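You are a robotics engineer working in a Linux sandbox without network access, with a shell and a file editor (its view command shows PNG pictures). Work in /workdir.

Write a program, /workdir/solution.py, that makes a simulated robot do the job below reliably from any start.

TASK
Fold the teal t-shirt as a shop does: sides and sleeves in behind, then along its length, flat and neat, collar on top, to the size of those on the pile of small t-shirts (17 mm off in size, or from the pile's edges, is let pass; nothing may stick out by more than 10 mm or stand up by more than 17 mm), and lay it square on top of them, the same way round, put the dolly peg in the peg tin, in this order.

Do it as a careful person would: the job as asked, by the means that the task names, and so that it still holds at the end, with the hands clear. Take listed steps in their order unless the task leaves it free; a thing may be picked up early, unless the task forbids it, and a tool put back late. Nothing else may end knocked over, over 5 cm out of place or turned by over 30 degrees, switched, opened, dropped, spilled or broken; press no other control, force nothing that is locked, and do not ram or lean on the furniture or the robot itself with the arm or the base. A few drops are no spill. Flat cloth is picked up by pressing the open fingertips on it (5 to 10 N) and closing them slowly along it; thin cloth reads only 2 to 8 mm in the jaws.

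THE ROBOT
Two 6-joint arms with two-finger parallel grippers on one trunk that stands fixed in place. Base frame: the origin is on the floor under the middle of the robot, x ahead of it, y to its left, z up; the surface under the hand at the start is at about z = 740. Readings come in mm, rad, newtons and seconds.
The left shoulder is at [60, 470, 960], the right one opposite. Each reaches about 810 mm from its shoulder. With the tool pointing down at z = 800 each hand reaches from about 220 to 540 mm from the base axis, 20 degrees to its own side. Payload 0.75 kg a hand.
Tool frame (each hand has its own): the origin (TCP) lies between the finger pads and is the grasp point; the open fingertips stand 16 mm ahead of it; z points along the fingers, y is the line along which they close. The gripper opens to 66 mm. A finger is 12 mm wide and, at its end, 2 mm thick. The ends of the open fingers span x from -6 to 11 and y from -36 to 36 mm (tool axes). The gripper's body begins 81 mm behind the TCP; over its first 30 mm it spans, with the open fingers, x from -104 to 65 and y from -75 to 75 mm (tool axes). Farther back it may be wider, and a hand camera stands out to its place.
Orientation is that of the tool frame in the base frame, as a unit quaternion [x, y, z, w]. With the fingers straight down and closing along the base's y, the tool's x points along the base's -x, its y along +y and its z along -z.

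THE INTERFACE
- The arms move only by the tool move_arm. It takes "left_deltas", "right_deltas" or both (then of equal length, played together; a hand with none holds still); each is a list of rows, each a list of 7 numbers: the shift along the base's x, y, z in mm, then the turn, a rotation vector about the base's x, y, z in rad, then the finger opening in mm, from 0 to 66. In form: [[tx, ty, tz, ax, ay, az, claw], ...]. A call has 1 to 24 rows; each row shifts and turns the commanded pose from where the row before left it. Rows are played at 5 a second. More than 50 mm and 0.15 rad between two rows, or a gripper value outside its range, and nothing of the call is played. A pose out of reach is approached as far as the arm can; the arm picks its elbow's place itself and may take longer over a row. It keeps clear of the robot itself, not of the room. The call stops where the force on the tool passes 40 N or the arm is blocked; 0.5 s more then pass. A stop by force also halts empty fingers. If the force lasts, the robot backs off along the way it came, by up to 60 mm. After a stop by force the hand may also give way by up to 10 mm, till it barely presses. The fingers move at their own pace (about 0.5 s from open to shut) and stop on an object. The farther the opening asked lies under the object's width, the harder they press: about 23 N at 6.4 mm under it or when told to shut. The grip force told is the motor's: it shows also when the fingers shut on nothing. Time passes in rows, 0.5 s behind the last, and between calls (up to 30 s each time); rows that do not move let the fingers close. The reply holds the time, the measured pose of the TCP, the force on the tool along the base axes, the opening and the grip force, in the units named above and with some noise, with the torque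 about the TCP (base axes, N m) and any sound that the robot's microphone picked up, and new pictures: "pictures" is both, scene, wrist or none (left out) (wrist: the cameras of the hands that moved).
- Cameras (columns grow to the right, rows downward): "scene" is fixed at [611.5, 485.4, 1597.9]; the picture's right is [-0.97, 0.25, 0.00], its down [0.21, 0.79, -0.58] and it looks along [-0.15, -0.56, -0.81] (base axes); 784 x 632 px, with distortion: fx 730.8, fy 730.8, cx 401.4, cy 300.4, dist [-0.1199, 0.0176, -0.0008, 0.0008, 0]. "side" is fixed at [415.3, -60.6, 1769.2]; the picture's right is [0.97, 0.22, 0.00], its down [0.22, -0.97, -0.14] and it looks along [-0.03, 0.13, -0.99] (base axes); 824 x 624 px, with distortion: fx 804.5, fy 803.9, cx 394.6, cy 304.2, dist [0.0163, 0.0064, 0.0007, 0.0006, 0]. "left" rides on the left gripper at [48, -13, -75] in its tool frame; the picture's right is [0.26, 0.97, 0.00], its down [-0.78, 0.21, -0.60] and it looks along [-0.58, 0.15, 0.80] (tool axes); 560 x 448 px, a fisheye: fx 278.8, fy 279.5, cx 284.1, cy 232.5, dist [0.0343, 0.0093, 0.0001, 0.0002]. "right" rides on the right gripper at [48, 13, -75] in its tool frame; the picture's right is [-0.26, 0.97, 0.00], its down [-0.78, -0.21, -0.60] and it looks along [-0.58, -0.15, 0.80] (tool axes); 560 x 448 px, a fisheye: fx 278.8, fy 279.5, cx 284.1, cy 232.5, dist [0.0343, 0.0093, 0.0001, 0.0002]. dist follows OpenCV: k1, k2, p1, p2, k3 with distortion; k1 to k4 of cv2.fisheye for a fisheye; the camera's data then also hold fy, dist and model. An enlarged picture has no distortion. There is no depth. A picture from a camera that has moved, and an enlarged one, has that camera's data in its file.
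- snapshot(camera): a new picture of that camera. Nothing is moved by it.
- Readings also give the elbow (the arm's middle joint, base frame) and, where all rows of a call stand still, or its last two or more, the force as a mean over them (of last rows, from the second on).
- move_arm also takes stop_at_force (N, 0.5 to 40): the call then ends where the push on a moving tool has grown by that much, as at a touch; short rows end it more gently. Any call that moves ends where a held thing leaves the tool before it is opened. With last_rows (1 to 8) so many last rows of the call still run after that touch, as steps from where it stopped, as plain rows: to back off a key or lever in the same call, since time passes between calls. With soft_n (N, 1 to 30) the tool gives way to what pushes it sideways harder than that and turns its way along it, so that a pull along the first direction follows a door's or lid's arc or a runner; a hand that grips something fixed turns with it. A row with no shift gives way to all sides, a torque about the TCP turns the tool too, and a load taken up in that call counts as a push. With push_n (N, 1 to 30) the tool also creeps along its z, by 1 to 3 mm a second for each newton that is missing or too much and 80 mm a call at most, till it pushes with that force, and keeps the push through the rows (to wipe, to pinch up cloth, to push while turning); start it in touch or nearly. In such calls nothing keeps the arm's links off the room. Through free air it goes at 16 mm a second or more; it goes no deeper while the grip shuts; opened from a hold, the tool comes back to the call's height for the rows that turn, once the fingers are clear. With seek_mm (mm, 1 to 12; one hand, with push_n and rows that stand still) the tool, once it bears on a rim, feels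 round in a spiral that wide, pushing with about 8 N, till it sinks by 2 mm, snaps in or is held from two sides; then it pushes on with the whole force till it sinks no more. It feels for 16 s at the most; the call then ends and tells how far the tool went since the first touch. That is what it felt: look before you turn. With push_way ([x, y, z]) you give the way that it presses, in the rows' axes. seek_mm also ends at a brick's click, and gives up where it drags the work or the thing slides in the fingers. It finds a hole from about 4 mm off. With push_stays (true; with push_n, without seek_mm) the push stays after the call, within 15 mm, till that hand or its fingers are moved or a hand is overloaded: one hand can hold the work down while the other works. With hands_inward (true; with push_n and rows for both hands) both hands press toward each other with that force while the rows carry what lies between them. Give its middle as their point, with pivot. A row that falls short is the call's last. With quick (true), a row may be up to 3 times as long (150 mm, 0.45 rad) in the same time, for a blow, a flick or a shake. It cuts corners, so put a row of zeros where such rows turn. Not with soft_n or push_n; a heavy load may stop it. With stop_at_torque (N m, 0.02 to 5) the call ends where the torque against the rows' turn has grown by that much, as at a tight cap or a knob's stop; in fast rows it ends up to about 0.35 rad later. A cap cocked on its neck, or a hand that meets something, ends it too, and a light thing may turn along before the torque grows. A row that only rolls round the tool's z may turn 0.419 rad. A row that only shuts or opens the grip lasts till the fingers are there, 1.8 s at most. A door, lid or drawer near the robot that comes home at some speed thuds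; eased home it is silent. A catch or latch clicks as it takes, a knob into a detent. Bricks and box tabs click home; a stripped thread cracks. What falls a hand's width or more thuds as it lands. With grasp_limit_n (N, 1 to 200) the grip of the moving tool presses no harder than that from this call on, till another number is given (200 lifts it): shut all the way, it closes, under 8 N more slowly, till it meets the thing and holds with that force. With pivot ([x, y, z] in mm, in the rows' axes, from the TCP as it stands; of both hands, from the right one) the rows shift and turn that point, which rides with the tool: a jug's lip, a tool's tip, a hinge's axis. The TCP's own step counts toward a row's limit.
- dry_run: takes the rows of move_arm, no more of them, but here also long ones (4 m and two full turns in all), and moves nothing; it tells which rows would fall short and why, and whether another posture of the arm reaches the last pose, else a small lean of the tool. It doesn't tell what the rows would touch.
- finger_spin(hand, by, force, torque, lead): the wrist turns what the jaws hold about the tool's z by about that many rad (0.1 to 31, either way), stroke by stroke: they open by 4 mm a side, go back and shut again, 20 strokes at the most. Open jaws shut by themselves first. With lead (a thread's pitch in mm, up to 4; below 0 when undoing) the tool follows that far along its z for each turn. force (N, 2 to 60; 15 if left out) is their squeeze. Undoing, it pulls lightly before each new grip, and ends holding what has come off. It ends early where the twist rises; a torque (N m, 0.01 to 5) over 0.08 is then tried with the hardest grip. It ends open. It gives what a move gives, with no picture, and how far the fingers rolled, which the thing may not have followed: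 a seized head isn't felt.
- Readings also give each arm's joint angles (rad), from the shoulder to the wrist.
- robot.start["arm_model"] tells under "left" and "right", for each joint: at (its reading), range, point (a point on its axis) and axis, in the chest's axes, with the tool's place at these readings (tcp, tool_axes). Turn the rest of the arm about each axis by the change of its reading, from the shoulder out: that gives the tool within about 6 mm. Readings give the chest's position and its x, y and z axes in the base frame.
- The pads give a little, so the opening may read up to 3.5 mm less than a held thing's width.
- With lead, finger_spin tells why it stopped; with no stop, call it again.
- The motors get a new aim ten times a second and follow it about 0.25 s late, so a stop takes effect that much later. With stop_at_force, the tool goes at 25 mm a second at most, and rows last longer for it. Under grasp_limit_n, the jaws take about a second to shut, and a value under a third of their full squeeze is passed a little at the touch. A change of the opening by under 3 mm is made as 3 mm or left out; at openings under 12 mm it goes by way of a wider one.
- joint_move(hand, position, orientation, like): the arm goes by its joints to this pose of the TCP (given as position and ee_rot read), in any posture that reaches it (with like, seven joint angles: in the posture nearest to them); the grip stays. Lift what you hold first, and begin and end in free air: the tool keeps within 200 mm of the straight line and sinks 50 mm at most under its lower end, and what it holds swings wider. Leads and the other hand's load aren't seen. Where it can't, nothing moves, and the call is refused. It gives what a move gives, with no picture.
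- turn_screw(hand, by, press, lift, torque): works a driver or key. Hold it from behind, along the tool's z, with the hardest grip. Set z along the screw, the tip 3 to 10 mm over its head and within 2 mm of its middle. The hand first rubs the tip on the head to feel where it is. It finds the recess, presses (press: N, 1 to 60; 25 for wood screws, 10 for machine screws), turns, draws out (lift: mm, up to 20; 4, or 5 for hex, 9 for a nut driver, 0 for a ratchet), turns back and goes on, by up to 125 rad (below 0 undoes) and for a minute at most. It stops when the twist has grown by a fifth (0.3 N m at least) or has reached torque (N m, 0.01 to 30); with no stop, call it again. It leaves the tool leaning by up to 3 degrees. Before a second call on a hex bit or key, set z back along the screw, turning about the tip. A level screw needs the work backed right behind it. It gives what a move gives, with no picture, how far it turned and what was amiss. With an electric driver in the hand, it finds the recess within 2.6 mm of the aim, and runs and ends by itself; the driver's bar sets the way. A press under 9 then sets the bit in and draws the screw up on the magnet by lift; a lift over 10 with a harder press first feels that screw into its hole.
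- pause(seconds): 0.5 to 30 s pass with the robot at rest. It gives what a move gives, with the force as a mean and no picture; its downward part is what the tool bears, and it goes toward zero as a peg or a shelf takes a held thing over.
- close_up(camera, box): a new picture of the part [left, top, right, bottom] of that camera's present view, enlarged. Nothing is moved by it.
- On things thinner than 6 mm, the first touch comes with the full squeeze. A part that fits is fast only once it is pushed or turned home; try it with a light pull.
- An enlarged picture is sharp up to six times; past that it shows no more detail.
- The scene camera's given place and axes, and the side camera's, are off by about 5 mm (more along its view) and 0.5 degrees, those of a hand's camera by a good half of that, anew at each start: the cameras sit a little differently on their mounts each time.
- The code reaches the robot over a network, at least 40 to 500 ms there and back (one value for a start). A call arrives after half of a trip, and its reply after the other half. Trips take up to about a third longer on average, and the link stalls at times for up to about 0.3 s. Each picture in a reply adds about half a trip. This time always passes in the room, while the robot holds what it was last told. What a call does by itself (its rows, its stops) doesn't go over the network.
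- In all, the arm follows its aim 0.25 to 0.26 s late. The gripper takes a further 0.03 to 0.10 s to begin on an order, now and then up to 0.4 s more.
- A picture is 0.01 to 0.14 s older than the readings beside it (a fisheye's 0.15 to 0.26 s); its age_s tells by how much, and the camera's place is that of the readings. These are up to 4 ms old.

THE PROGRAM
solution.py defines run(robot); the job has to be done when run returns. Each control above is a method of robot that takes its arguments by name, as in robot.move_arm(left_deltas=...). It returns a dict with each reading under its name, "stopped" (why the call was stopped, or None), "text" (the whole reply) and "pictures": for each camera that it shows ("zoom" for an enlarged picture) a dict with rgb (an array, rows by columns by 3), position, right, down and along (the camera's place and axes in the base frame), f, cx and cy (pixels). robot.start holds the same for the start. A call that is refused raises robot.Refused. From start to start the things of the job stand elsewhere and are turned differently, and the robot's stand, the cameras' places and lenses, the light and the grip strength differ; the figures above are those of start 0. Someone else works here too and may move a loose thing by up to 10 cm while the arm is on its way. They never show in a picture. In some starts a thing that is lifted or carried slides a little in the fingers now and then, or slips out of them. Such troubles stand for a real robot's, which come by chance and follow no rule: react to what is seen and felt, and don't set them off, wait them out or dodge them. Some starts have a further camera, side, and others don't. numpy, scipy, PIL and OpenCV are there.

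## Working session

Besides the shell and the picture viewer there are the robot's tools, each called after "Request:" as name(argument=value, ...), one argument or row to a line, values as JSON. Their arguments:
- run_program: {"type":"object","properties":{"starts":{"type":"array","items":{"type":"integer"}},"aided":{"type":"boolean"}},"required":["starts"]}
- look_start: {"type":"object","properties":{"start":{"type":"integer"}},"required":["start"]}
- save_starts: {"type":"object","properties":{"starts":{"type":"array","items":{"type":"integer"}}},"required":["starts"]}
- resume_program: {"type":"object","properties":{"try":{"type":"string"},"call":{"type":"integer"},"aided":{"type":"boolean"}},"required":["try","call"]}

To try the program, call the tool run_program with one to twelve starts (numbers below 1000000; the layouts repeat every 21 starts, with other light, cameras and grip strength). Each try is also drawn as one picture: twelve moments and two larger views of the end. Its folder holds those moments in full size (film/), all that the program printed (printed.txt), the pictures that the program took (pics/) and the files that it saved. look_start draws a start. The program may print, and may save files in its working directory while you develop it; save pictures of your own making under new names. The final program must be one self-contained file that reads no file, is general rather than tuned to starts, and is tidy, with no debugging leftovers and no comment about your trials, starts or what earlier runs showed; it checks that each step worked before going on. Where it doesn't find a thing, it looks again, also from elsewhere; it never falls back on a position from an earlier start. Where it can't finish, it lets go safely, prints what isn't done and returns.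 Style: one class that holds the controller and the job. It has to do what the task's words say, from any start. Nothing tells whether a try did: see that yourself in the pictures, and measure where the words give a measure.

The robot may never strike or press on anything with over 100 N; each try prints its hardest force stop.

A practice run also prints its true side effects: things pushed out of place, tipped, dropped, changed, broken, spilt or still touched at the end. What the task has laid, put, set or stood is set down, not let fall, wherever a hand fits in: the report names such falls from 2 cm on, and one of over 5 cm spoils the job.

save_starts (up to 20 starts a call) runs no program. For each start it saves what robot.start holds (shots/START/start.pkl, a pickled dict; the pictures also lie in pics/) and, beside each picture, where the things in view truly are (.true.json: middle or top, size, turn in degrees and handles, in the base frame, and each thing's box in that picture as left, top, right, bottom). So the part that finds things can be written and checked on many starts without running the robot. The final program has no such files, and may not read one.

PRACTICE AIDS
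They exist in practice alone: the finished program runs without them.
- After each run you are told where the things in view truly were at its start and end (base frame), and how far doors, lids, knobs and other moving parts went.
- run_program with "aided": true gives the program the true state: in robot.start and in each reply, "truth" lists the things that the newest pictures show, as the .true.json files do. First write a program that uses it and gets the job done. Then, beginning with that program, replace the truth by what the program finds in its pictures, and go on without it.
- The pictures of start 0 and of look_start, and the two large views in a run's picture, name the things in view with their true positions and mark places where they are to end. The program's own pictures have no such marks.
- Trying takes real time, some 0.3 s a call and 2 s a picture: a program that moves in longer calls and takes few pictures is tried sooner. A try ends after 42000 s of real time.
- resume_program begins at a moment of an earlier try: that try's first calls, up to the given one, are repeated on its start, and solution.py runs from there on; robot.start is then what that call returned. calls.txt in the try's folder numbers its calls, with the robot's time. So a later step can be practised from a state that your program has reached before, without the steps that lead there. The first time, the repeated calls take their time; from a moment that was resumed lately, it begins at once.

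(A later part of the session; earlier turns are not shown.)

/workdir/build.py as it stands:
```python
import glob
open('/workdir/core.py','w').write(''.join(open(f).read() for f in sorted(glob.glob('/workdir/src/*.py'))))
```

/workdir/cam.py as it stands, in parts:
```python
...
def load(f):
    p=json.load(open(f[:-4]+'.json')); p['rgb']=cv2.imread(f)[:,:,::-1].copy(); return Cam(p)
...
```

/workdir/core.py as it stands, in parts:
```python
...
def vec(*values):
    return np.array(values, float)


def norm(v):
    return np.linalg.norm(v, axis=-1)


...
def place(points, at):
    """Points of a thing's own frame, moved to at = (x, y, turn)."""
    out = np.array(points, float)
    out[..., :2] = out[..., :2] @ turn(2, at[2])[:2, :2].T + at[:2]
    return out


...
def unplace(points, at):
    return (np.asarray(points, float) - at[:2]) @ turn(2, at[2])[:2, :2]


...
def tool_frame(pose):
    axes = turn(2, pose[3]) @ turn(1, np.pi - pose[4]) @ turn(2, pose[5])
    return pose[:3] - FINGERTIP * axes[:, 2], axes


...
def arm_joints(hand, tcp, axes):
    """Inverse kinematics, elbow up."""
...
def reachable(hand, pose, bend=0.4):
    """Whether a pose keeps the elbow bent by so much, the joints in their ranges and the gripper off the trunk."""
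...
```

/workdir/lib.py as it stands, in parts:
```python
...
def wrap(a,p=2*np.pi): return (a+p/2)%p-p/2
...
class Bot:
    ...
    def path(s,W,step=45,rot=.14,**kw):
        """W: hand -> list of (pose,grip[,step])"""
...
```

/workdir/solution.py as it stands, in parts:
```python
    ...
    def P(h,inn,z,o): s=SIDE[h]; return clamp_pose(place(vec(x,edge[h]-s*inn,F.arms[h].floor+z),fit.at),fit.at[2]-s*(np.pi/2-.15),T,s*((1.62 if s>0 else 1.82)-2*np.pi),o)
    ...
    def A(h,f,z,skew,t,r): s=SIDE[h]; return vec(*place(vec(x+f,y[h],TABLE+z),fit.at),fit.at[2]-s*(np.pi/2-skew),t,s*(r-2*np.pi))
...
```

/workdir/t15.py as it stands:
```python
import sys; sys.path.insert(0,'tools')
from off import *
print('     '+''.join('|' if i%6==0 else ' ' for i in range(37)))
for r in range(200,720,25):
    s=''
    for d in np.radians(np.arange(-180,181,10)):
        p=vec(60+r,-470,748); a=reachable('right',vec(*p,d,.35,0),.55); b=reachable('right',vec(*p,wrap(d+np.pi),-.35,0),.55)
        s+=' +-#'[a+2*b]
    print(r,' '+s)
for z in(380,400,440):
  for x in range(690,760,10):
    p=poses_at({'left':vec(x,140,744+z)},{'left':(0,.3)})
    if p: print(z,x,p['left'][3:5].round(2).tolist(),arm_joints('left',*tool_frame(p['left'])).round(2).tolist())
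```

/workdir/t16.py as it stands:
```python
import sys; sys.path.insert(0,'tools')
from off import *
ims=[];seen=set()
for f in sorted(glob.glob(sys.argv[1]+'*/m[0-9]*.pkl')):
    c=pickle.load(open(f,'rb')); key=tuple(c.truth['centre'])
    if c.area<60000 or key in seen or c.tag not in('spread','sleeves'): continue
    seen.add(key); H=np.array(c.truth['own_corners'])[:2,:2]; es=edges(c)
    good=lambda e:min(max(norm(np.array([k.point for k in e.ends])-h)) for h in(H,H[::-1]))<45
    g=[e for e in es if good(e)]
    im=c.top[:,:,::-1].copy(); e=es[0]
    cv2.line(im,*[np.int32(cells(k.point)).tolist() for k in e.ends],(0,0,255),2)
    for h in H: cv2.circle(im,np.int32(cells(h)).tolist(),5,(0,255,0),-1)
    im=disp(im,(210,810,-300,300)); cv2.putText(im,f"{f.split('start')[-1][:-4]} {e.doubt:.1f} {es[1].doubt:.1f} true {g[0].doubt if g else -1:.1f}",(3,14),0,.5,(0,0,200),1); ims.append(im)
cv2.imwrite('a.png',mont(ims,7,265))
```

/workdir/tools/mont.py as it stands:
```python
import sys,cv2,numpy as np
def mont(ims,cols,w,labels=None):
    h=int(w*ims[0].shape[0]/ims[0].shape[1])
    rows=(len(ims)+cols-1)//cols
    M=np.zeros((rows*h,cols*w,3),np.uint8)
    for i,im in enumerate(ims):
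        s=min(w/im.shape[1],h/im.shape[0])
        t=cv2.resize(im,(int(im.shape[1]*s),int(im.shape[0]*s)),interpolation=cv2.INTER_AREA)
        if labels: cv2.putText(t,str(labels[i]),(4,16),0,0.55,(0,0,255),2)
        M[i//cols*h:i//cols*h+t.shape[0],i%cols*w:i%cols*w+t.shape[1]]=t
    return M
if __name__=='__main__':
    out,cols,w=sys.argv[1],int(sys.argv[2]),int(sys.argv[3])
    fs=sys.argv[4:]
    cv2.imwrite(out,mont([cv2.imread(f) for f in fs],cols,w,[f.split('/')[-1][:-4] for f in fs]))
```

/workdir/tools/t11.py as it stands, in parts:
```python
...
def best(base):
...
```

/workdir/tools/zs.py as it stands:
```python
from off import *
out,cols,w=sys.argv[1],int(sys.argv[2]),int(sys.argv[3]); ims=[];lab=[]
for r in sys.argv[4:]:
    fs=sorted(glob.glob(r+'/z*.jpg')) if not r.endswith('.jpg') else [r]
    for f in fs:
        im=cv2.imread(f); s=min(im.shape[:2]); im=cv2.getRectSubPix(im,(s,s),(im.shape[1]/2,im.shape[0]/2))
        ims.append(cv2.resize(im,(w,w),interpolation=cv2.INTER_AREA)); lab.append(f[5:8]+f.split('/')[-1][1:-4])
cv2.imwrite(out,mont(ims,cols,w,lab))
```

```bash
cd /workdir && for d in runs/015_*; do echo $d; grep -a -A1 "==  onpile" $d/out.txt | cut -c1-220; grep -a "put_on_pile" $d/out.txt | cut -c1-200 | head -4; done; cat tools/maps.py; cat tools/off.py
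```

```text
runs/015_start21
runs/015_start22
==  onpile n=266 area=31864 hid=0.00 duck=1178 [[249.0, -228.0, 831.0], [308.0, -202.0, 809.0], [330.0, -258.0, 820.0], [352.0, -216.0, 825.0]] [299.0, -186.0, 830.0] 0.23 863.0
FIT onpile [ 343.7 -208. ] 536 0.841 [-94.2 -90.4] [99.5 95.1]
#253 put_on_pile/pinch t=477.1 real=13 l:[534. 122. 755.] t0.1 e=[ 2. -2. 11.] Fz=14 g=45.8 r:[514.  10. 752.] t0.7 e=[ 3.  6. 14.] Fz=11 g=45.8
#254 put_on_pile/pinch t=478.5 real=20 l:[533. 120. 752.] t0.1 e=[ 2. -4.  8.] Fz=10 g=3.5 r:[515.  11. 750.] t0.7 e=[ 4.  7. 13.] Fz=9 g=5.2
#255 put_on_pile/lead t=482.1 real=44 l:[ 413.  126. 1040.] t0.2 e=[ 0.  0. -2.] Fz=-6 g=3.5 r:[ 395.   34. 1036.] t0.8 e=[-1.  1. -0.] Fz=-5 g=4.9
#256 put_on_pile/lead t=484.6 real=23 l:[ 477. -129. 1040.] t1.2 e=[-1.  0. -3.] Fz=-1 g=3.5 r:[ 487. -223. 1033.] t0.7 e=[-1.  0. -3.] Fz=-2 g=4.9
runs/015_start23
runs/015_start24
runs/015_start25
==  onpile n=258 area=26880 hid=0.00 duck=0 [[360.0, -154.0, 829.0], [374.0, -147.0, 861.0], [432.0, -168.0, 871.0], [423.0, -125.0, 835.0]] [404.0, -76.0, 828.0] 0.18 902.0
FIT onpile [ 410. -145.] 178 0.720 [-106.   -95.4] [91.9 91.4]
#245 put_on_pile/pinch t=505.4 real=16 l:[508. 139. 745.] t0.0 e=[ 4. -3.  7.] Fz=14 g=45.4 r:[492.   7. 749.] t0.5 e=[ 2.  4. 15.] Fz=12 g=45.9
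#246 put_on_pile/pinch t=507.8 real=47 l:[507. 137. 742.] t0.0 e=[ 3. -5.  3.] Fz=10 g=1.9 r:[495.   7. 748.] t0.5 e=[ 4.  4. 14.] Fz=10 g=2.9
#247 put_on_pile/lead t=511.2 real=45 l:[ 403.  131. 1013.] t0.0 e=[ 3. -3. -2.] Fz=-6 g=1.9 r:[ 384.   22. 1010.] t0.7 e=[-1.  0.  0.] Fz=-6 g=2.9
#248 put_on_pile/lead t=514.2 real=28 l:[ 517. -110. 1013.] t1.1 e=[ 2. -1. -2.] Fz=-1 g=1.9 r:[ 506. -222. 1011.] t0.6 e=[-0.  0.  1.] Fz=-6 g=2.9
runs/015_start26
runs/015_start28
runs/015_start29
runs/015_start30
runs/015_start32
runs/015_start33
runs/015_start38
from off import *
# maps.py out cols width runs...
out,cols,w=sys.argv[1],int(sys.argv[2]),int(sys.argv[3]); ims=[]
lo,hi=(int(os.environ.get(k,d)) for k,d in(('LO',0),('HI',99))) if (os:=__import__('os')) else 0
for r in sys.argv[4:]:
    row=[]
    for f in sorted(glob.glob(r+'/m[0-9]*.pkl'))[lo:hi]:
        c=pickle.load(open(f,'rb')); im=c.top[:,:,::-1].copy()
        if os.environ.get('OUT'): cv2.polylines(im,[np.int32(cells(c.outline))],True,(0,0,255),1)
        y=c.centre[1] if abs(c.centre[1])>120 else 0; y=np.clip(y,-650,300)
        im=disp(im,(210,810,y-300,y+300)); im=cv2.resize(im,(w,w),interpolation=cv2.INTER_CUBIC)
        cv2.putText(im,f"{r.split('start')[-1]}:{c.n} {c.tag} {c.area/1000:.0f}k z{c.truth.get('top_z',740)-740:.0f}",(3,14),0,.45,(0,0,200),1); row.append(im)
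    ims+=row+[np.zeros((w,w,3),np.uint8)]*(-len(row)%cols)
cv2.imwrite(out,mont(ims,cols,w))
import sys; sys.path.insert(0,'/workdir'); sys.path.insert(0,'/workdir/tools')
import build
from core import *
import pickle, glob, time
from mont import mont
np.set_printoptions(precision=1,suppress=True,linewidth=200)
def replay(run,cls=ShirtFolder):
    """yields (folder, entry, name, picture)"""
    log=pickle.load(open(run+'/log.pkl','rb')); F=cls(Bag(start=log[0])); F.truth={}; F.log=log
    for e in log:
        if 'left_position' in e: F.reply=e
        for t in e.get('truth',[]) or []: F.truth[t['name']]={**F.truth.get(t['name'],{}),**t}
        for n,p in e['pics'].items():
            p=dict(p); p['rgb']=cv2.imread(run+'/'+p['file'])[:,:,::-1].copy(); yield F,e,n,p
def disp(top,box=None):
    "grid image -> x up, y left"
    if box: (c0,r0),(c1,r1)=np.int32(cells([[box[0],box[2]],[box[1],box[3]]])); top=top[r0:r1,c0:c1]
    return np.ascontiguousarray(np.uint8(np.clip(top[::-1,::-1],0,255)))
```

```bash
cd /workdir && rm -f a.png && python tools/zs.py a.png 4 420 runs/019_start22/z259_down.jpg runs/019_start22/z262_under.jpg runs/019_start22/z266_shut.jpg runs/019_start22/z269_hang.jpg runs/018_start22/z262_pinched.jpg runs/018_start22/z264_hang.jpg runs/018_start22/z268_laid.jpg runs/018_start22/z276_end.jpg; cut -c1-200 runs/019_start22/out.txt | grep -a clamp | head -8
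```

```text
#255 clamp/travel t=476.2 real=2 l:[486. 184. 999.] t1.0 e=[-21.  27. 202.] Fz=5 g=58.1 r:[ 473. -122.  998.] t1.0 e=[-14. -80. 207.] Fz=4 g=58.1
#256 clamp/travel t=479.2 real=2 l:[508. 161. 798.] t1.0 e=[1. 4. 1.] Fz=4 g=58.1 r:[488. -36. 815.] t1.0 e=[ 2.  6. 24.] Fz=22 g=57.0
#257 job/clamp t=480.4 real=2 l:[508. 161. 776.] t1.0 e=[1. 4. 6.] Fz=-4 g=57.7 r:[497. -30. 819.] t1.0 e=[10. 11. 55.] Fz=5 g=58.1
#261 job/clamp t=483.3 real=8 l:[510. 127. 776.] t1.0 e=[ 7. 16.  8.] Fz=-1 g=57.7 r:[511.   1. 819.] t1.0 e=[20. -5. 57.] Fz=4 g=58.1
#264 job/clamp t=485.4 real=21 l:[507. 122. 770.] t1.0 e=[ 8. -2. 22.] Fz=-1 g=30.4 r:[514.   3. 820.] t1.0 e=[28. 11. 79.] Fz=6 g=44.1
#265 job/clamp t=486.2 real=15 l:[505. 124. 768.] t1.0 e=[-2.  2. -2.] Fz=-5 g=5.6 r:[513.   1. 822.] t1.1 e=[-1. -2.  1.] Fz=-3 g=0.0
#268 job/clamp t=487.9 real=28 l:[503. 125. 785.] t1.5 e=[ 102.  -11. -217.] Fz=-2 g=5.2 r:[499.   3. 843.] t1.5 e=[ 112.    2. -158.] Fz=7 g=0.0
#270 job/clamp t=491.5 real=61 l:[ 479. -120.  993.] t1.5 e=[-3.  1. -8.] Fz=2 g=4.9 r:[ 484. -256.  994.] t1.5 e=[-2.  0. -8.] Fz=-5 g=0.0
```

View /workdir/a.png

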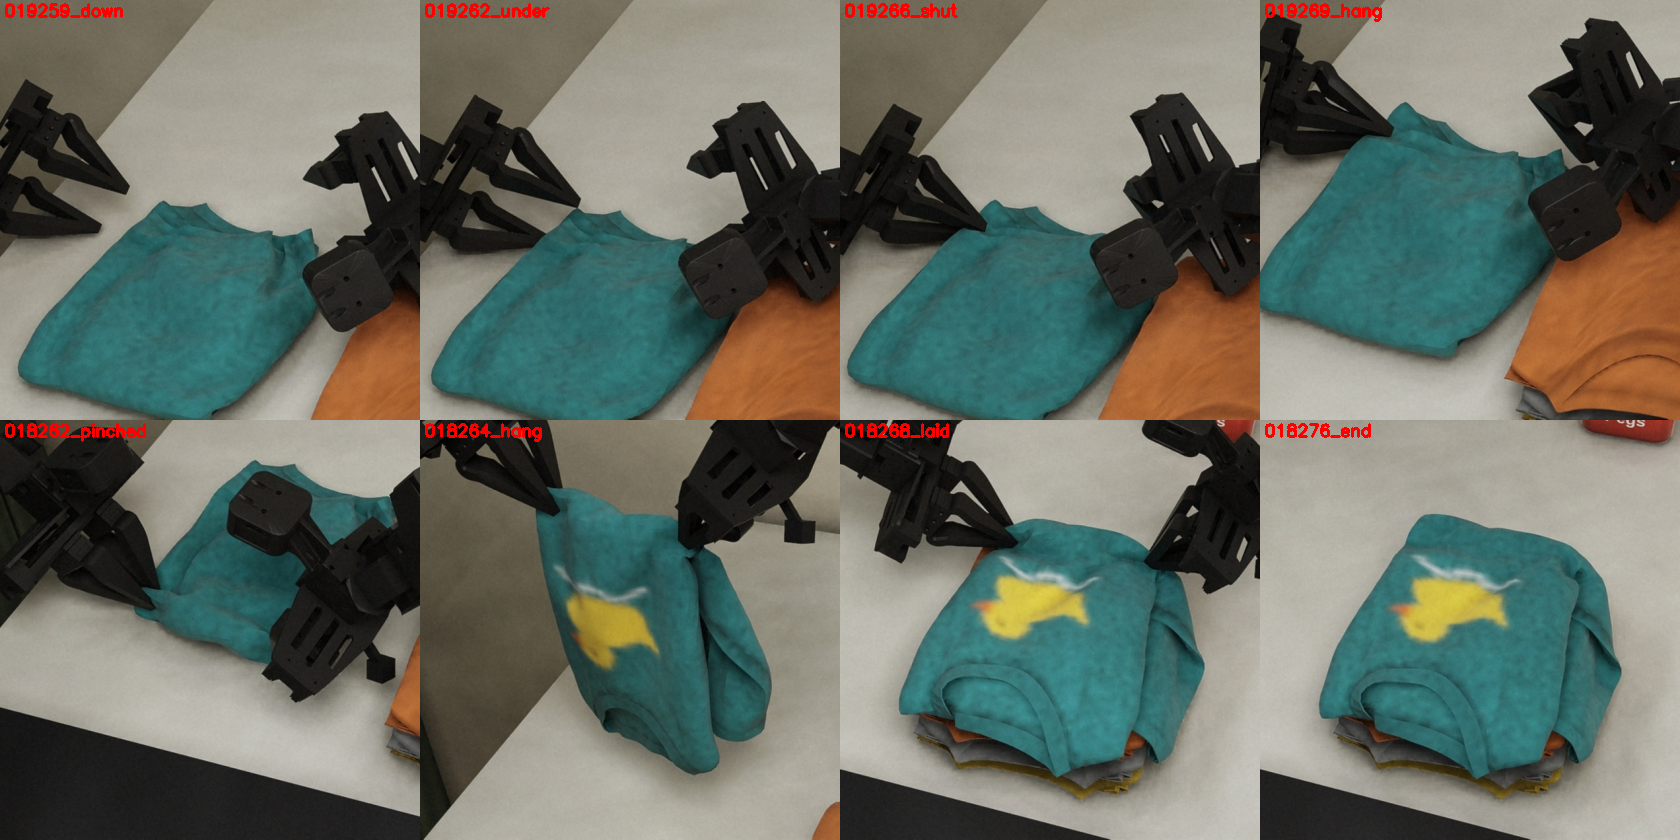

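```bash
cd /workdir && cat > /tmp/q6.py <<'EOF'
import sys; sys.path.insert(0,'/workdir')
from core import *
np.set_printoptions(precision=2,suppress=True,linewidth=200)
def box(xs,ys,zs): return np.array(list(product(np.linspace(*xs,3),np.linspace(*ys,7),np.linspace(*zs,4))))
BODY=np.vstack([box((-30,22),(-75,75),(-111,-81)),box((-112,-60),(-23,23),(-135,-81)),box((35,65),(-25,25),(-100,-65)),box((-35,35),(-35,35),(-200,-111))])
def pts(p): t,A=tool_frame(p); return t+BODY@A.T
def cp(point,heading,tilt,roll,o):
    p=vec(*point,heading,tilt,roll); y=tool_frame(p)[1][:,1]; p[:3]+=y*np.sign(y[2])*o/2; return p
def gap(P,pile):
    l=np.maximum(abs(unplace(P[:,:2],pile))-(109,89),0); return np.hypot(norm(l),2*np.maximum(P[:,2]-803,0)).min()
pile=vec(365,-195,np.pi)
for px in (390,420,450,480):
  for py in (40,70,100,130):
   for th in (-.2,0,.2):
    at=vec(px,py,th); best=[]
    for T,sk,r in product((.75,.8,.85,.9,.95,1.0),(-.3,-.15,0,.15,.3),(1.57,1.7,1.85,2.0)):
        ps=[cp(place(vec(52,-89+i,744+z),at),th+np.pi/2-sk,T,-r,o) for i,z,o in((-12,0,60),(12,0,60),(28,4,0))]
        q=np.array([arm_joints('right',*tool_frame(p)) for p in ps])
        if not all(reachable('right',p) for p in ps) or q[:,5].min()<0 or q[:,5].max()>2.85: continue
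        g=min(gap(pts(p),pile) for p in ps); best.append((round(g-20*abs(sk)-40*(r-1.57)),round(g),T,sk,r))
    print(px,py,th,sorted(best)[-2:])
EOF
python /tmp/q6.py | cut -c1-330
```

```text
390 40 -0.2 [(0, 0, 0.95, 0, 1.57), (0, 0, 1.0, 0, 1.57)]
390 40 0 [(0, 0, 0.95, 0, 1.57), (0, 0, 1.0, 0, 1.57)]
390 40 0.2 [(0, 0, 0.95, 0, 1.57), (0, 0, 1.0, 0, 1.57)]
390 70 -0.2 [(0, 0, 0.95, 0, 1.57), (0, 0, 1.0, 0, 1.57)]
390 70 0 [(0, 0, 0.95, 0, 1.57), (0, 0, 1.0, 0, 1.57)]
390 70 0.2 [(0, 0, 0.95, 0, 1.57), (0, 0, 1.0, 0, 1.57)]
390 100 -0.2 [(0, 0, 0.95, 0, 1.57), (0, 0, 1.0, 0, 1.57)]
390 100 0 [(0, 0, 0.95, 0, 1.57), (0, 0, 1.0, 0, 1.57)]
390 100 0.2 [(-5, 0, 0.95, 0, 1.7), (-3, 0, 1.0, 0.15, 1.57)]
390 130 -0.2 [(0, 0, 0.95, 0, 1.57), (0, 0, 1.0, 0, 1.57)]
390 130 0 [(1, 4, 0.95, 0.15, 1.57), (4, 4, 1.0, 0, 1.57)]
390 130 0.2 [(7, 18, 0.95, 0.3, 1.7), (9, 15, 1.0, 0.3, 1.57)]
420 40 -0.2 [(0, 0, 0.95, 0, 1.57), (0, 0, 1.0, 0, 1.57)]
420 40 0 [(0, 0, 0.95, 0, 1.57), (0, 0, 1.0, 0, 1.57)]
420 40 0.2 [(0, 0, 0.95, 0, 1.57), (0, 0, 1.0, 0, 1.57)]
420 70 -0.2 [(0, 0, 0.95, 0, 1.57), (0, 0, 1.0, 0, 1.57)]
420 70 0 [(0, 0, 0.95, 0, 1.57), (0, 0, 1.0, 0, 1.57)]
420 70 0.2 [(-6, 0, 1.0, 0.3, 1.57), (-3, 0, 1.0, 0.15, 1.57)]
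420 100 -0.2 [(0, 0, 0.95, 0, 1.57), (0, 0, 1.0, 0, 1.57)]
420 100 0 [(-3, 0, 1.0, 0.15, 1.57), (0, 0, 1.0, 0, 1.57)]
420 100 0.2 [(-8, 0, 0.95, 0.15, 1.7), (-6, 0, 1.0, 0.3, 1.57)]
420 130 -0.2 [(0, 0, 0.95, 0, 1.57), (0, 0, 1.0, 0, 1.57)]
420 130 0 [(-2, 7, 0.95, 0.15, 1.7), (-1, 2, 1.0, 0.15, 1.57)]
420 130 0.2 [(-7, 16, 0.9, 0.3, 2.0), (-1, 16, 0.95, 0.3, 1.85)]
450 40 -0.2 [(0, 0, 0.95, 0, 1.57), (0, 0, 1.0, 0, 1.57)]
450 40 0 [(0, 0, 0.95, 0, 1.57), (0, 0, 1.0, 0, 1.57)]
450 40 0.2 [(-6, 0, 1.0, 0.3, 1.57), (-3, 0, 1.0, 0.15, 1.57)]
450 70 -0.2 [(0, 0, 0.95, 0, 1.57), (0, 0, 1.0, 0, 1.57)]
450 70 0 [(-3, 0, 1.0, 0.15, 1.57), (0, 0, 1.0, 0, 1.57)]
450 70 0.2 [(-11, 0, 1.0, 0.3, 1.7), (-9, 2, 0.95, 0.3, 1.7)]
450 100 -0.2 [(0, 0, 0.95, 0, 1.57), (0, 0, 1.0, 0, 1.57)]
450 100 0 [(-6, 0, 1.0, 0.3, 1.57), (-3, 0, 1.0, 0.15, 1.57)]
450 100 0.2 []
450 130 -0.2 [(-3, 0, 1.0, 0.15, 1.57), (0, 0, 1.0, 0, 1.57)]
450 130 0 [(-8, 9, 0.95, 0.3, 1.85), (-2, 9, 1.0, 0.3, 1.7)]
450 130 0.2 []
480 40 -0.2 [(0, 0, 0.95, 0, 1.57), (0, 0, 1.0, 0, 1.57)]
480 40 0 [(-3, 0, 1.0, 0.15, 1.57), (0, 0, 1.0, 0, 1.57)]
480 40 0.2 [(-11, 0, 0.95, 0.3, 1.7), (-11, 0, 1.0, 0.3, 1.7)]
480 70 -0.2 [(0, 0, 0.95, 0, 1.57), (0, 0, 1.0, 0, 1.57)]
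480 70 0 [(-8, 0, 1.0, 0.15, 1.7), (-6, 0, 1.0, 0.3, 1.57)]
480 70 0.2 []
480 100 -0.2 [(-3, 0, 1.0, 0.15, 1.57), (0, 0, 1.0, 0, 1.57)]
480 100 0 [(-17, 0, 1.0, 0.3, 1.85), (-11, 0, 1.0, 0.3, 1.7)]
480 100 0.2 []
480 130 -0.2 [(-12, 3, 0.95, 0.15, 1.85), (-5, 3, 1.0, 0.15, 1.7)]
480 130 0 []
480 130 0.2 []
```

```bash
cd /workdir && for r in 022 023; do grep -a "==\|FIT" runs/${r}_start22/out.txt | cut -c1-220; head -3 runs/${r}_start22/calls.txt | cut -c1-150; ls runs/${r}_start22 | grep '^z'; done; sed -n 196,215p runs/023_start22/calls.txt | cut -c1-120; python - <<'EOF'
import json,glob,numpy as np
for s in range(21):
    T={}
    for f in glob.glob(f'/workdir/shots/{s}/**/*.true.json',recursive=True):
        d=json.load(open(f)); d=d if isinstance(d,list) else d.get('things',d)
        for t in d: T[t['name']]={**T.get(t['name'],{}),**t}
    t=T.get('folded orange t-shirt')
    if t: print(s,t['centre'],'collar',round((t['yaw']+90+180)%360-180),'dist',round(np.hypot(t['centre'][0]-60,t['centre'][1]+470)))
    else: print(s,list(T))
EOF
```

```text
==  fold n=147 area=137916 hid=0.00 duck=0 [[269.0, -143.0, 742.0], [292.0, 135.0, 753.0], [615.0, 218.0, 749.0], [580.0, -205.0, 741.0]] [687.0, -29.0, 742.0] 0.95 765.0
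FIT fold [278.3  -1.6] -4 0.939 [  -1.5 -216.8] [417.6 243.8]
==  fold n=159 area=102524 hid=0.00 duck=0 [[263.0, -133.0, 742.0], [293.0, 43.0, 770.0], [584.0, -80.0, 755.0], [573.0, -201.0, 741.0]] [686.0, -20.0, 742.0] 0.7 776.0
FIT fold [270.6   3.2] -3 0.923 [  -1.5 -214.5] [420.8  91.8]
==  fold n=173 area=76480 hid=0.00 duck=0 [[269.0, -53.0, 749.0], [284.0, 41.0, 770.0], [581.0, -86.0, 752.0], [562.0, -47.0, 765.0]] [681.0, -23.0, 742.0] 0.53 776.0
FIT fold [260.5 -10.8] -3 0.949 [ -0.6 -95.5] [425.8  97.1]
==  fold n=191 area=37416 hid=0.00 duck=0 [[671.0, -93.0, 751.0], [663.0, 35.0, 753.0], [578.0, -87.0, 751.0], [560.0, -41.0, 763.0]] [677.0, -23.0, 742.0] 0.28 788.0
FIT fold [579.8 -27.6] -2 0.894 [-105.9  -97.6] [103.9 100.9]
==  fold n=211 area=39612 hid=0.00 duck=1540 [[344.0, -98.0, 744.0], [340.0, 109.0, 746.0], [359.0, -42.0, 762.0], [395.0, -21.0, 745.0]] [292.0, 13.0, 743.0] 0.31 777.0
FIT fold [402.2   6.8] 183 0.828 [-111.8 -123.7] [112.3 112.4]
1 3.4 s move_arm
2 3.5 s snapshot
3 3.8 s snapshot
z175_right.jpg
z192_hem.jpg
z201_over.jpg
z203_over.jpg
z212_end.jpg
==  fold n=147 area=137944 hid=0.00 duck=0 [[269.0, -143.0, 742.0], [292.0, 135.0, 753.0], [615.0, 218.0, 749.0], [580.0, -205.0, 741.0]] [687.0, -29.0, 742.0] 0.95 765.0
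FIT fold [278.3  -1.6] -4 0.939 [  -1.5 -216.7] [417.6 244. ]
==  fold n=159 area=109700 hid=0.00 duck=0 [[265.0, -134.0, 742.0], [293.0, 59.0, 766.0], [594.0, -45.0, 760.0], [575.0, -202.0, 741.0]] [686.0, -17.0, 742.0] 0.75 779.0
FIT fold [271.4   7.3] -2 0.937 [  -0.7 -225. ] [421.2 101.8]
==  fold n=174 area=73904 hid=0.00 duck=0 [[268.0, -51.0, 750.0], [287.0, 23.0, 760.0], [582.0, -33.0, 758.0], [552.0, 3.0, 768.0]] [681.0, -17.0, 742.0] 0.52 776.0
FIT fold [258.8  -6.6] 1 0.941 [ -1.6 -91.9] [427.4  95.4]
==  fold n=192 area=35956 hid=0.00 duck=0 [[685.0, -56.0, 743.0], [643.0, 34.0, 750.0], [575.0, -31.0, 756.0], [550.0, 10.0, 764.0]] [674.0, -16.0, 742.0] 0.26 787.0
FIT fold [579.6  -1.7] 1 0.881 [-101.9  -90.3] [103.5 102.4]
==  fold n=212 area=40856 hid=0.00 duck=1647 [[327.0, -87.0, 744.0], [338.0, 86.0, 749.0], [359.0, -45.0, 751.0], [408.0, 0.0, 745.0]] [299.0, -35.0, 742.0] 0.3 780.0
FIT fold [400.5  -5.1] 187 0.863 [-110.2 -125.4] [113.6 102.3]
1 3.4 s move_arm
2 3.5 s snapshot
3 3.8 s snapshot
z176_right.jpg
z193_hem.jpg
z202_over.jpg
z204_over.jpg
z213_end.jpg
196 365.6 s snapshot
197 365.8 s snapshot
198 367.5 s move_arm
199 373.1 s move_arm
200 376.2 s move_arm
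201 378.4 s move_arm
202 378.5 s close_up
203 378.7 s snapshot
204 378.9 s close_up
205 382.4 s move_arm
206 384.2 s move_arm
207 388.7 s move_arm
208 392.9 s move_arm
209 393.0 s snapshot
210 393.2 s snapshot
211 393.4 s snapshot
212 393.6 s snapshot
213 394.3 s close_up
0 ['teal t-shirt', 'dolly peg', 'peg tin']
1 [374.0, -682.0, 792.0] collar -5 dist 379
2 [381.0, -717.0, 792.0] collar -27 dist 405
3 ['teal t-shirt', 'dolly peg', 'peg tin']
4 ['teal t-shirt', 'dolly peg', 'peg tin']
5 ['teal t-shirt', 'dolly peg', 'peg tin']
6 ['teal t-shirt', 'dolly peg', 'peg tin']
7 ['teal t-shirt', 'dolly peg', 'peg tin']
8 ['teal t-shirt', 'dolly peg', 'peg tin']
9 ['teal t-shirt', 'dolly peg', 'peg tin']
10 ['teal t-shirt', 'dolly peg', 'peg tin']
11 ['teal t-shirt', 'dolly peg', 'peg tin']
12 ['teal t-shirt', 'dolly peg', 'peg tin']
13 ['teal t-shirt', 'dolly peg', 'peg tin']
14 [434.0, -634.0, 792.0] collar 6 dist 408
15 ['teal t-shirt', 'dolly peg', 'peg tin']
16 ['teal t-shirt', 'dolly peg', 'peg tin']
17 ['teal t-shirt', 'dolly peg', 'peg tin']
18 ['teal t-shirt', 'dolly peg', 'peg tin']
19 ['teal t-shirt', 'dolly peg', 'peg tin']
20 [346.0, -707.0, 792.0] collar 9 dist 371
```

```bash
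cd /workdir && rm -f a.png && python tools/zs.py a.png 5 380 runs/022_start22 runs/023_start22
```

```text
(no output)
```

View /workdir/a.png

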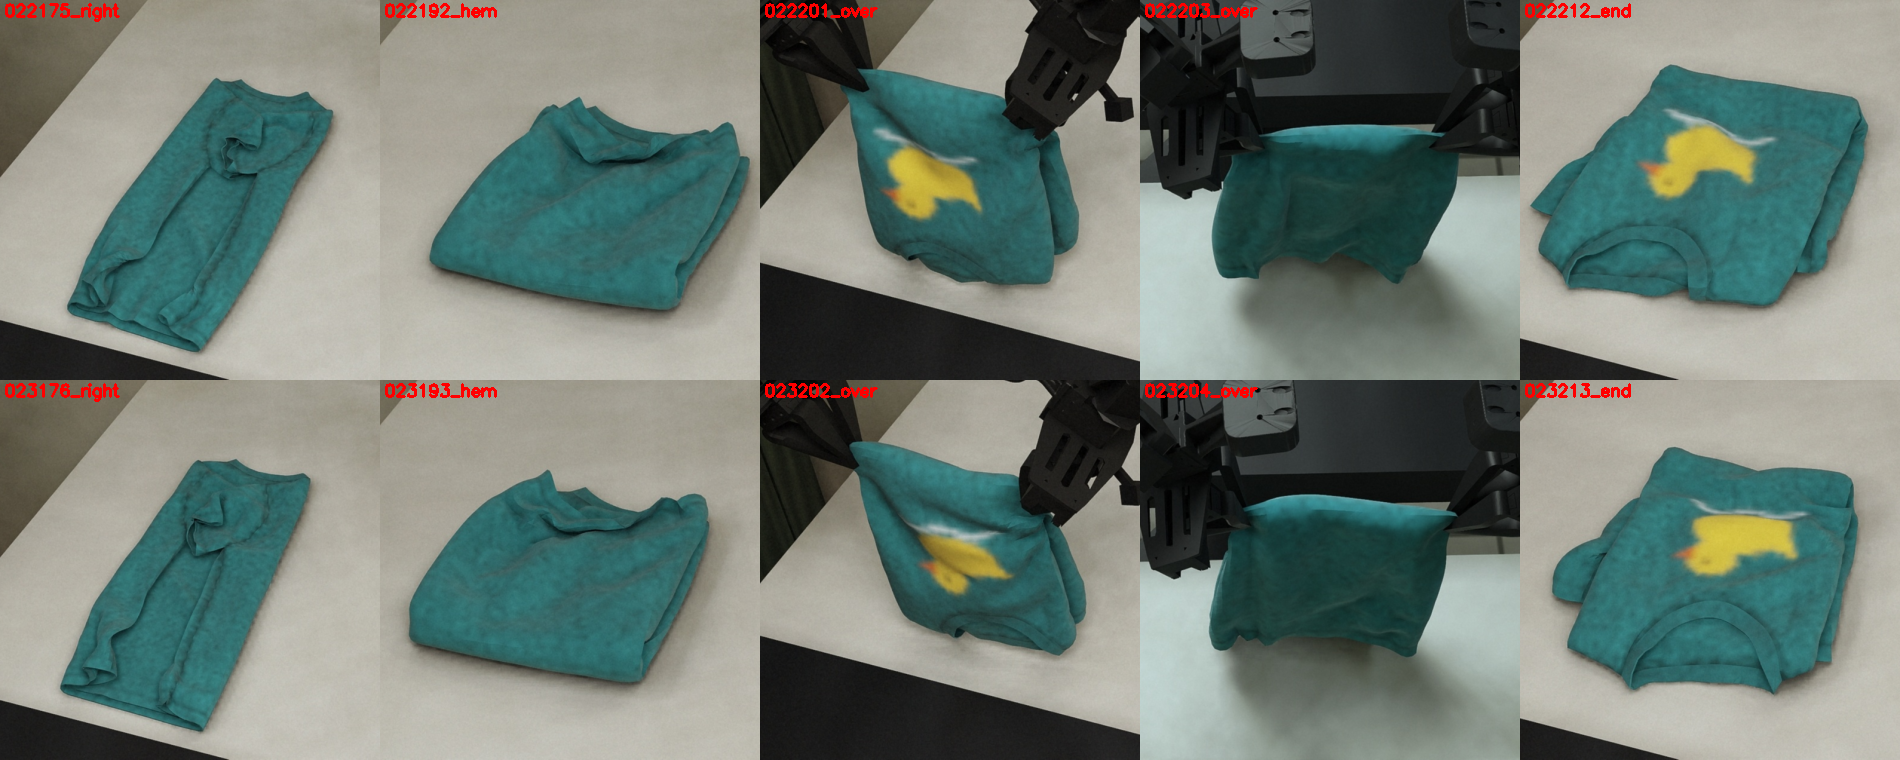

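```bash
cd /workdir && python - <<'EOF'
import pickle,numpy as np,sys
sys.path.insert(0,'tools')
from off import *
P=pickle.load(open('piles.pkl','rb')); L=pickle.load(open('layouts.pkl','rb'))
for k in sorted(L):
    l=L[k]; p=l.things['pile']; print(k,p[:2],round(np.degrees(wrap(p[2]))),P.get(k) if isinstance(P,dict) else '', 'tin',l.things['tin'][:2],'peg',l.things['peg'][:2])
EOF
```

```text
Traceback (most recent call last):
  File "<stdin>", line 4, in <module>
FileNotFoundError: [Errno 2] No such file or directory: 'piles.pkl'
```

```bash
cd /workdir && ls -la; ls runs | head -80 | tr '\n' ' '; ls shots | tr '\n' ' '; ls shots/0; df -h . | tail -1
```

```text
total 4472
drwxr-xr-x 11 agent agent    4096 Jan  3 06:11 .
drwxr-xr-x 22 root  root     4096 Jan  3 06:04 ..
drwxr-xr-x  2 agent agent    4096 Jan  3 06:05 __pycache__
-rw-r--r--  1 agent agent 1729373 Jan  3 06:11 a.png
-rw-r--r--  1 agent agent 2663303 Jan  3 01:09 b.png
-rw-r--r--  1 agent agent     120 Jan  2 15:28 build.py
-rw-r--r--  1 agent agent    2997 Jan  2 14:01 cam.py
-rw-r--r--  1 agent agent   75194 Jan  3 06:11 core.py
-rw-r--r--  1 agent agent    3090 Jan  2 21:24 dev.py
-rw-r--r--  1 agent agent    2417 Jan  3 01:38 exp.py
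-rw-r--r--  1 agent agent    8708 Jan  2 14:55 lib.py
drwxr-xr-x  2 agent agent    4096 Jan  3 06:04 pics
drwxr-xr-x 99 agent agent    4096 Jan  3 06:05 runs
drwxr-xr-x 28 agent agent    4096 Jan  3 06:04 shots
-rw-r--r--  1 agent agent    2430 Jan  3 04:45 solution.py
drwxr-xr-x  2 agent agent    4096 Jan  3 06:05 src
drwxr-xr-x  2 agent agent    4096 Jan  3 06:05 src_old13
drwxr-xr-x  3 agent agent    4096 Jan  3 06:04 start0
-rw-r--r--  1 agent agent    1550 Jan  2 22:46 t12.py
-rw-r--r--  1 agent agent    1439 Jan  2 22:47 t13.py
-rw-r--r--  1 agent agent    1685 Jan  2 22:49 t14.py
-rw-r--r--  1 agent agent     604 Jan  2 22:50 t15.py
-rw-r--r--  1 agent agent     899 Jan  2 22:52 t16.py
-rw-r--r--  1 agent agent    2059 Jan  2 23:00 t17.py
drwxr-xr-x  2 agent agent    4096 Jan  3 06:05 tools
drwxr-xr-x  2 agent agent    4096 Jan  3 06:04 view
004_start0 005_start0 005_start10 005_start6 005_start7 006_start0 006_start1 006_start11 006_start12 006_start13 006_start14 006_start2 006_start3 006_start4 006_start5 006_start8 006_start9 007_start12 007_start21 007_start27 007_start28 007_start33 007_start49 007_start54 007_start6 007_start7 008_start0 008_start12 008_start21 008_start27 008_start28 008_start33 008_start48 008_start49 008_start54 008_start6 008_start7 008_start8 009_start33 010_start54 011_start0 011_start1 011_start2 011_start3 011_start4 011_start5 012_start0 012_start1 012_start13 012_start2 012_start3 012_start5 013_start0 013_start1 013_start11 013_start12 013_start2 013_start3 013_start4 013_start5 013_start6 013_start7 013_start8 013_start9 014_start10 014_start11 014_start12 014_start13 014_start14 014_start15 014_start16 014_start17 014_start18 014_start19 014_start20 014_start9 015_start21 015_start22 015_start23 015_start24 0 1 10 11 12 13 14 15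 16 17 18 19 2 20 21 22 23 24 25 3 4 5 6 7 8 9 pics
start.pkl
/dev/vda        252G  2.6G   79G   4% /
```

```bash
cd /workdir && grep -l "layouts.pkl\|piles.pkl" *.py tools/*.py; grep -h "dump" t1*.py tools/t*.py | cut -c1-200; cat t12.py; cat tools/dry.py; ls -la runs/013_start0/log.pkl runs/023_start22/log.pkl
```

```text
exp.py
t12.py
t13.py
t14.py
t17.py
tools/dry.py
tools/dry2.py
pickle.dump(data,open('piles.pkl','wb'))
pickle.dump(L,open('layouts.pkl','wb'))
        pickle.dump(F,open(cache,'wb'))
    pickle.dump(out,open('view/states.pkl','wb'))
import sys; sys.path.insert(0,'tools')
from off import *
data=[]
for run in sorted(glob.glob('runs/014_start*'))+sorted(glob.glob('runs/013_start*')):
    last=None
    for F,e,n,p in replay(run):
        if 'errors' in e: F.errors=e['errors']
        t=F.truth.get('folded orange t-shirt')
        if n not in F.white: F.view(n,p)
        if n!='right' or t is None or e['n']<12 or e['call'][0]!='snapshot': continue
        if norm(vec(*F.reply['right_position'][:2])-t['centre'][:2])>330 or F.reply['right_position'][2]<1000: continue
        v=F.view(n,p)
        s=[s for s in sightings(v,'pile') if s.whole]
        if not s: continue
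        if not abs(F.errors['right']).sum(): F.errors=F.log[-1].get('errors',F.errors); F.orient(v,F.errors)
        tr=[vec(*F.truth[f'folded {c} t-shirt']['centre'][:2],np.radians(F.truth[f'folded {c} t-shirt']['yaw']+90)) for c in('orange','grey','yellow') if f'folded {c} t-shirt' in F.truth]
        v.masks=None; data.append(Bag(run=run,n=e['n'],view=v,truth=tr,white=F.white[n]))
    print(run,len(data))
data=data[::2]
pickle.dump(data,open('piles.pkl','wb'))
ims=[]
for d in data[::max(1,len(data)//24)][:24]:
    g=np.stack(np.meshgrid(np.arange(170,-170,-1.),np.arange(170,-170,-1.),indexing='ij'),-1)
    im=np.uint8(np.clip(from_above(d.view,d.view.rgb,PILE_TOP-4,place(g,d.truth[0])),0,255))[:,:,::-1].copy()
    cv2.polylines(im,[np.int32(170-FOLDED[:,::-1])],True,(255,0,0),1); cv2.putText(im,f"{d.run[5:]} {d.n}",(3,14),0,.45,(0,0,200),1); ims.append(im)
cv2.imwrite('a.png',mont(ims,6,300))
from fake import *
import solution
L=pickle.load(open('layouts.pkl','rb')); st=pickle.load(open('shots/0/start.pkl','rb'))
def cloth_of(poly):
    m=draw(poly); return Bag(mask=m,area=m.sum()*4,centre=GRID[m].mean(0),outline=outline(m),depth=depth_in(m),duck=np.zeros((0,2)),hidden=0,views=[])
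ks=[int(a) for a in sys.argv[1:]] or list(L)
os.makedirs('/tmp/fk',exist_ok=True); os.chdir('/tmp/fk'); open('out.txt','w')
class Y(solution.X):
    def survey(s): s.room=s.L.room; s.things=dict(s.L.things); s.cloth=s.w=s.L.cloth; s.w.depth=depth_in(s.w.mask)
    def locate(s,n,h=None): s.look_at(h or s.nearer_hand(s.things[n]),vec(*s.things[n][:2],TABLE),230); return s.things[n]
    def view(s,n,p=None): return None
    def note(s,t,f): dev.say('NOTE',t,f)
    def edge_shift(s,v,b): return vec(0,0)
    def look_at_shirt(s): s.look_from({h:s.own(h,ACROSS) for h in HANDS}); s.cloth=s.w; return s.w
    def look_at_pile(s): return s.locate('pile','right')
    def look_on_pile(s): return cloth_of(place(FOLDED,s.things['pile']))
    def gap(s,h): return 12 if s.name=='peg' and s.arms[h].grip==0 else super().gap(h)
    name=None
    def carry(s,n,g,r=0):
        s.name=n; ok=super().carry(n,g,r); s.name=None; s.inn=r>0; return ok
    inn=False
    def peg_in_tin(s): return s.inn
    def rec(s,n,ok,w=None):
        s.line.append(f"{n}{'' if ok else ' FAIL'}@{s.robot.r.t:.0f}")
        if w is not None: s.w=cloth_of(w)
        return ok
    def drag(s,h,b,g): return s.rec('drag',super().drag(h,b,g),s.w.outline+(g-b.point)*.9)
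    def lay(s,b,e,f,t):
        s.k+=1; ok=super().lay(b,e,f,t)
        return s.rec('lay',ok,place(SHIRT*vec(1,.97),s.bench+(vec(60,30,.7) if s.k==1 else vec(8,5,.02))))
    def pull_sleeves(s,f): return s.rec('pull',super().pull_sleeves(f))
    def fold_side(s,at,h,*a): return s.rec('side',super().fold_side(at,h,*a),place(HALF_DONE if h=='left' else STRIP,at))
    def fold_hem(s,f): return s.rec('hem',super().fold_hem(f),place(FOLDED+vec(320,0),f.at))
    def slide(s,at,g): return s.rec('slide',super().slide(at,g),place(FOLDED,g))
    def put_on_pile(s,f): return s.rec('onpile',super().put_on_pile(f))
    def push(s,p,l): super().push(p,l); s.rec('push',True)
for k in ks:
    def job(F):
        F.L=L[k]; F.line=[]; F.k=0; t=time.time(); dev.say('LAYOUT',k)
        try: solution.job(F)
        finally: print(k,f'{time.time()-t:.0f}s',' '.join(F.line),'end',round(F.robot.r.t),flush=True)
    dev.launch(Fake(st),Y,job)
-rw-r--r-- 1 agent agent 782153 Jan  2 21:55 runs/013_start0/log.pkl
-rw-r--r-- 1 agent agent 939306 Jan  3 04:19 runs/023_start22/log.pkl
```

```bash
cd /workdir && cat t14.py; cat t13.py | head -30; rm -f t12.py t13.py t15.py t16.py t17.py b.png
```

```text
import sys; sys.path.insert(0,'tools')
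from off import *
L={}
for k in range(21):
    if k>=9:
        s=pickle.load(open(f'runs/014_start{k}/survey.pkl','rb'))
    else:
        views=[]
        run=f'runs/013_start{k}'
        for F,e,n,p in replay(run):
            if e['n']==0: continue
            if e['call'][0]=='snapshot' and e['n']<32 and len(views)<16: views.append(F.view(n,p))
            if e['n']>=28: break
        F.calibrate(views); F.cloth=cloth_map(views[:8]); room=table_room(views,F.keep_out()<0); F.cloth.views=None
        s=Bag(room=room,things=F.things,cloth=F.cloth)
    import json
    tj=glob.glob(f'shots/{k}/**/*.true.json',recursive=True); T={}
    for f in tj:
        j=json.load(open(f)); 
        for t in (j if isinstance(j,list) else j.get('things',j.get('truth',[]))): T[t['name']]=t
    s.truth=T
    p=s.things['pile']; p[2]=wrap(p[2],np.pi)
    s.room=np.float32(s.room); L[k]=s
pickle.dump(L,open('layouts.pkl','wb'))
ims=[]
for k,s in L.items():
    im=np.full((*GRID.shape[:2],3),90,np.uint8); im[s.room>0]=235; im[s.cloth.mask]=(140,140,0)
    for n,c in(('tin',(0,0,200)),('peg',(0,160,220)),('pile',(0,120,255))):
        im[draw(cv2.convexHull(np.float32(place(THINGS[n].skin,s.things[n])[:,:2]))[:,0])]=c
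    cv2.polylines(im,[np.int32(cells(place(SHIRT,vec(280,0,0))))],True,(255,0,0),2)
    im=disp(im); cv2.putText(im,str(k),(10,50),0,1.6,(0,0,255),3); ims.append(im)
    e=[next((x for x in range(150,500,2) if sample(s.room,np.array([[x,y]],float))[0]>0),None) for y in(150,-150,-400)]
    print(k,e,s.cloth.centre.round(),s.things['pile'][:2].round(),round(np.degrees(s.things['pile'][2])))
cv2.imwrite('a.png',mont(ims,4,470))
import sys; sys.path.insert(0,'tools')
from off import *
data=pickle.load(open('piles.pkl','rb'))
F2=mirrored([(97,0),(101,32),(108,50),(90,89),(-10,89),(-100,84),(-106,76),(-108,0)])
def settle(depth,polygon,at):
    border=along_border(polygon,6)
    return least_squares(lambda at: sample(depth,place(border,at)),at,loss='soft_l1',f_scale=2,x_scale=(1,1,.01),diff_step=None).x
g=np.stack(np.meshgrid(np.arange(130,-130,-1.),np.arange(130,-130,-1.),indexing='ij'),-1)
M=0;B=0;errs=[]
for d in data:
    v=d.view; v.masks=colour_masks(v.rgb,d.white)
    z=PILE_TOP-9
    m=largest(from_above(v,v.masks.pile,z)>.5); at=settle(depth_in(ndimage.binary_fill_holes(m)),F2,d.truth[0]+vec(4,4,.05))
    errs.append(at-d.truth[0]); M=M+from_above(v,v.masks.pile,z,place(g,at)); b=from_above(v,v.masks.val,z,place(g,at)); B=B+b/np.median(b[100:200,80:180])
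errs=np.array(errs); errs[:,2]=np.degrees(errs[:,2]); print(errs.mean(0),errs.std(0),abs(errs).max(0))
M/=len(data);B/=len(data)
im=np.dstack([np.uint8(np.clip((B-.7)*600,0,255))]*3); im=cv2.resize(im,None,fx=3,fy=3)
c=max(cv2.findContours(np.uint8(cv2.resize(M,None,fx=3,fy=3)>.5),0,1)[0],key=len); cv2.polylines(im,[c],True,(0,0,255),1)
cv2.polylines(im,[np.int32((130-F2[:,::-1])*3)],True,(255,0,0),1)
arc=np.array([(100-56*np.cos(a),54*np.sin(a)) for a in np.linspace(-1.2,1.2,13)])
for p in arc: cv2.circle(im,np.int32((130-p[::-1])*3).tolist(),3,(0,255,0),-1)
cv2.imwrite('a.png',im)
```

```bash
cd /workdir && sed -i 's/s.room=np.float32(s.room); L\[k\]=s/s.room=np.int16(s.room); s.cloth.depth=None; L[k]=Bag(room=s.room,things=s.things,cloth=s.cloth,truth=T)/' t14.py && mv t14.py tools/mklayouts.py && rm -f a.png && python tools/mklayouts.py && ls -la layouts.pkl; python - <<'EOF'
import pickle,glob
for k in range(21):
    log=pickle.load(open(f'/workdir/runs/{"013" if k<9 else "014"}_start{k}/log.pkl','rb'))
    t=next((t for e in log for t in e.get('truth',[]) or [] if t['name']=='folded orange t-shirt'),None)
    print(k,t and (t['centre'][:2],round((t['yaw']+270)%360-180)),end='; ')
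EOF
```

```text
0 [282, 282, 284] [ 544. -141.] [ 528. -534.] 30
1 [220, 222, 222] [ 393. -357.] [ 370. -685.] -5
2 [232, 234, 234] [ 387. -319.] [ 365. -731.] -25
3 [282, 284, 284] [ 492. -305.] [ 551. -648.] 31
4 [226, 224, 222] [ 439. -166.] [ 462. -585.] 25
5 [228, 230, 230] [ 334. -168.] [ 509. -669.] 22
6 [226, 224, 222] [ 489. -133.] [ 533. -505.] -19
7 [268, 268, 270] [515. -90.] [ 500. -619.] 24
8 [274, 272, 270] [ 551. -115.] [ 536. -687.] 1
9 [228, 230, 230] [ 478. -225.] [ 512. -641.] -27
10 [230, 230, 232] [ 402. -198.] [ 372. -622.] 21
11 [224, 222, 220] [ 503. -184.] [ 486. -647.] -8
12 [232, 234, 234] [408. -38.] [ 524. -570.] 22
13 [202, 386, None] [510.  46.] [ 725. -253.] 40
14 [226, 228, 228] [ 500. -238.] [ 432. -632.] 8
15 [228, 224, 222] [ 408. -176.] [ 453. -594.] 16
16 [234, 232, 230] [ 493. -256.] [ 431. -753.] 24
17 [276, 276, 278] [ 545. -213.] [ 606. -603.] 21
18 [230, 226, 224] [ 448. -185.] [ 360. -629.] 23
19 [220, 220, 220] [ 432. -155.] [ 535. -494.] 6
20 [230, 232, 232] [ 416. -265.] [ 350. -707.] 6
-rw-r--r-- 1 agent agent 21554439 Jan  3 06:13 layouts.pkl
0 ([521.0, -539.0], 32); 1 ([374.0, -682.0], -5); 2 ([381.0, -717.0], -27); 3 ([544.0, -649.0], 31); 4 ([462.0, -579.0], 22); 5 ([518.0, -666.0], 21); 6 ([540.0, -505.0], -17); 7 ([509.0, -618.0], 22); 8 ([549.0, -680.0], -4); 9 ([514.0, -645.0], -25); 10 ([382.0, -621.0], 24); 11 ([492.0, -664.0], 0); 12 ([519.0, -560.0], 18); 13 ([734.0, -242.0], 40); 14 ([434.0, -634.0], 6); 15 ([459.0, -587.0], 17); 16 ([432.0, -750.0], 18); 17 ([606.0, -593.0], 24); 18 ([358.0, -630.0], 19); 19 ([544.0, -500.0], 9); 20 ([346.0, -707.0], 9); 
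```

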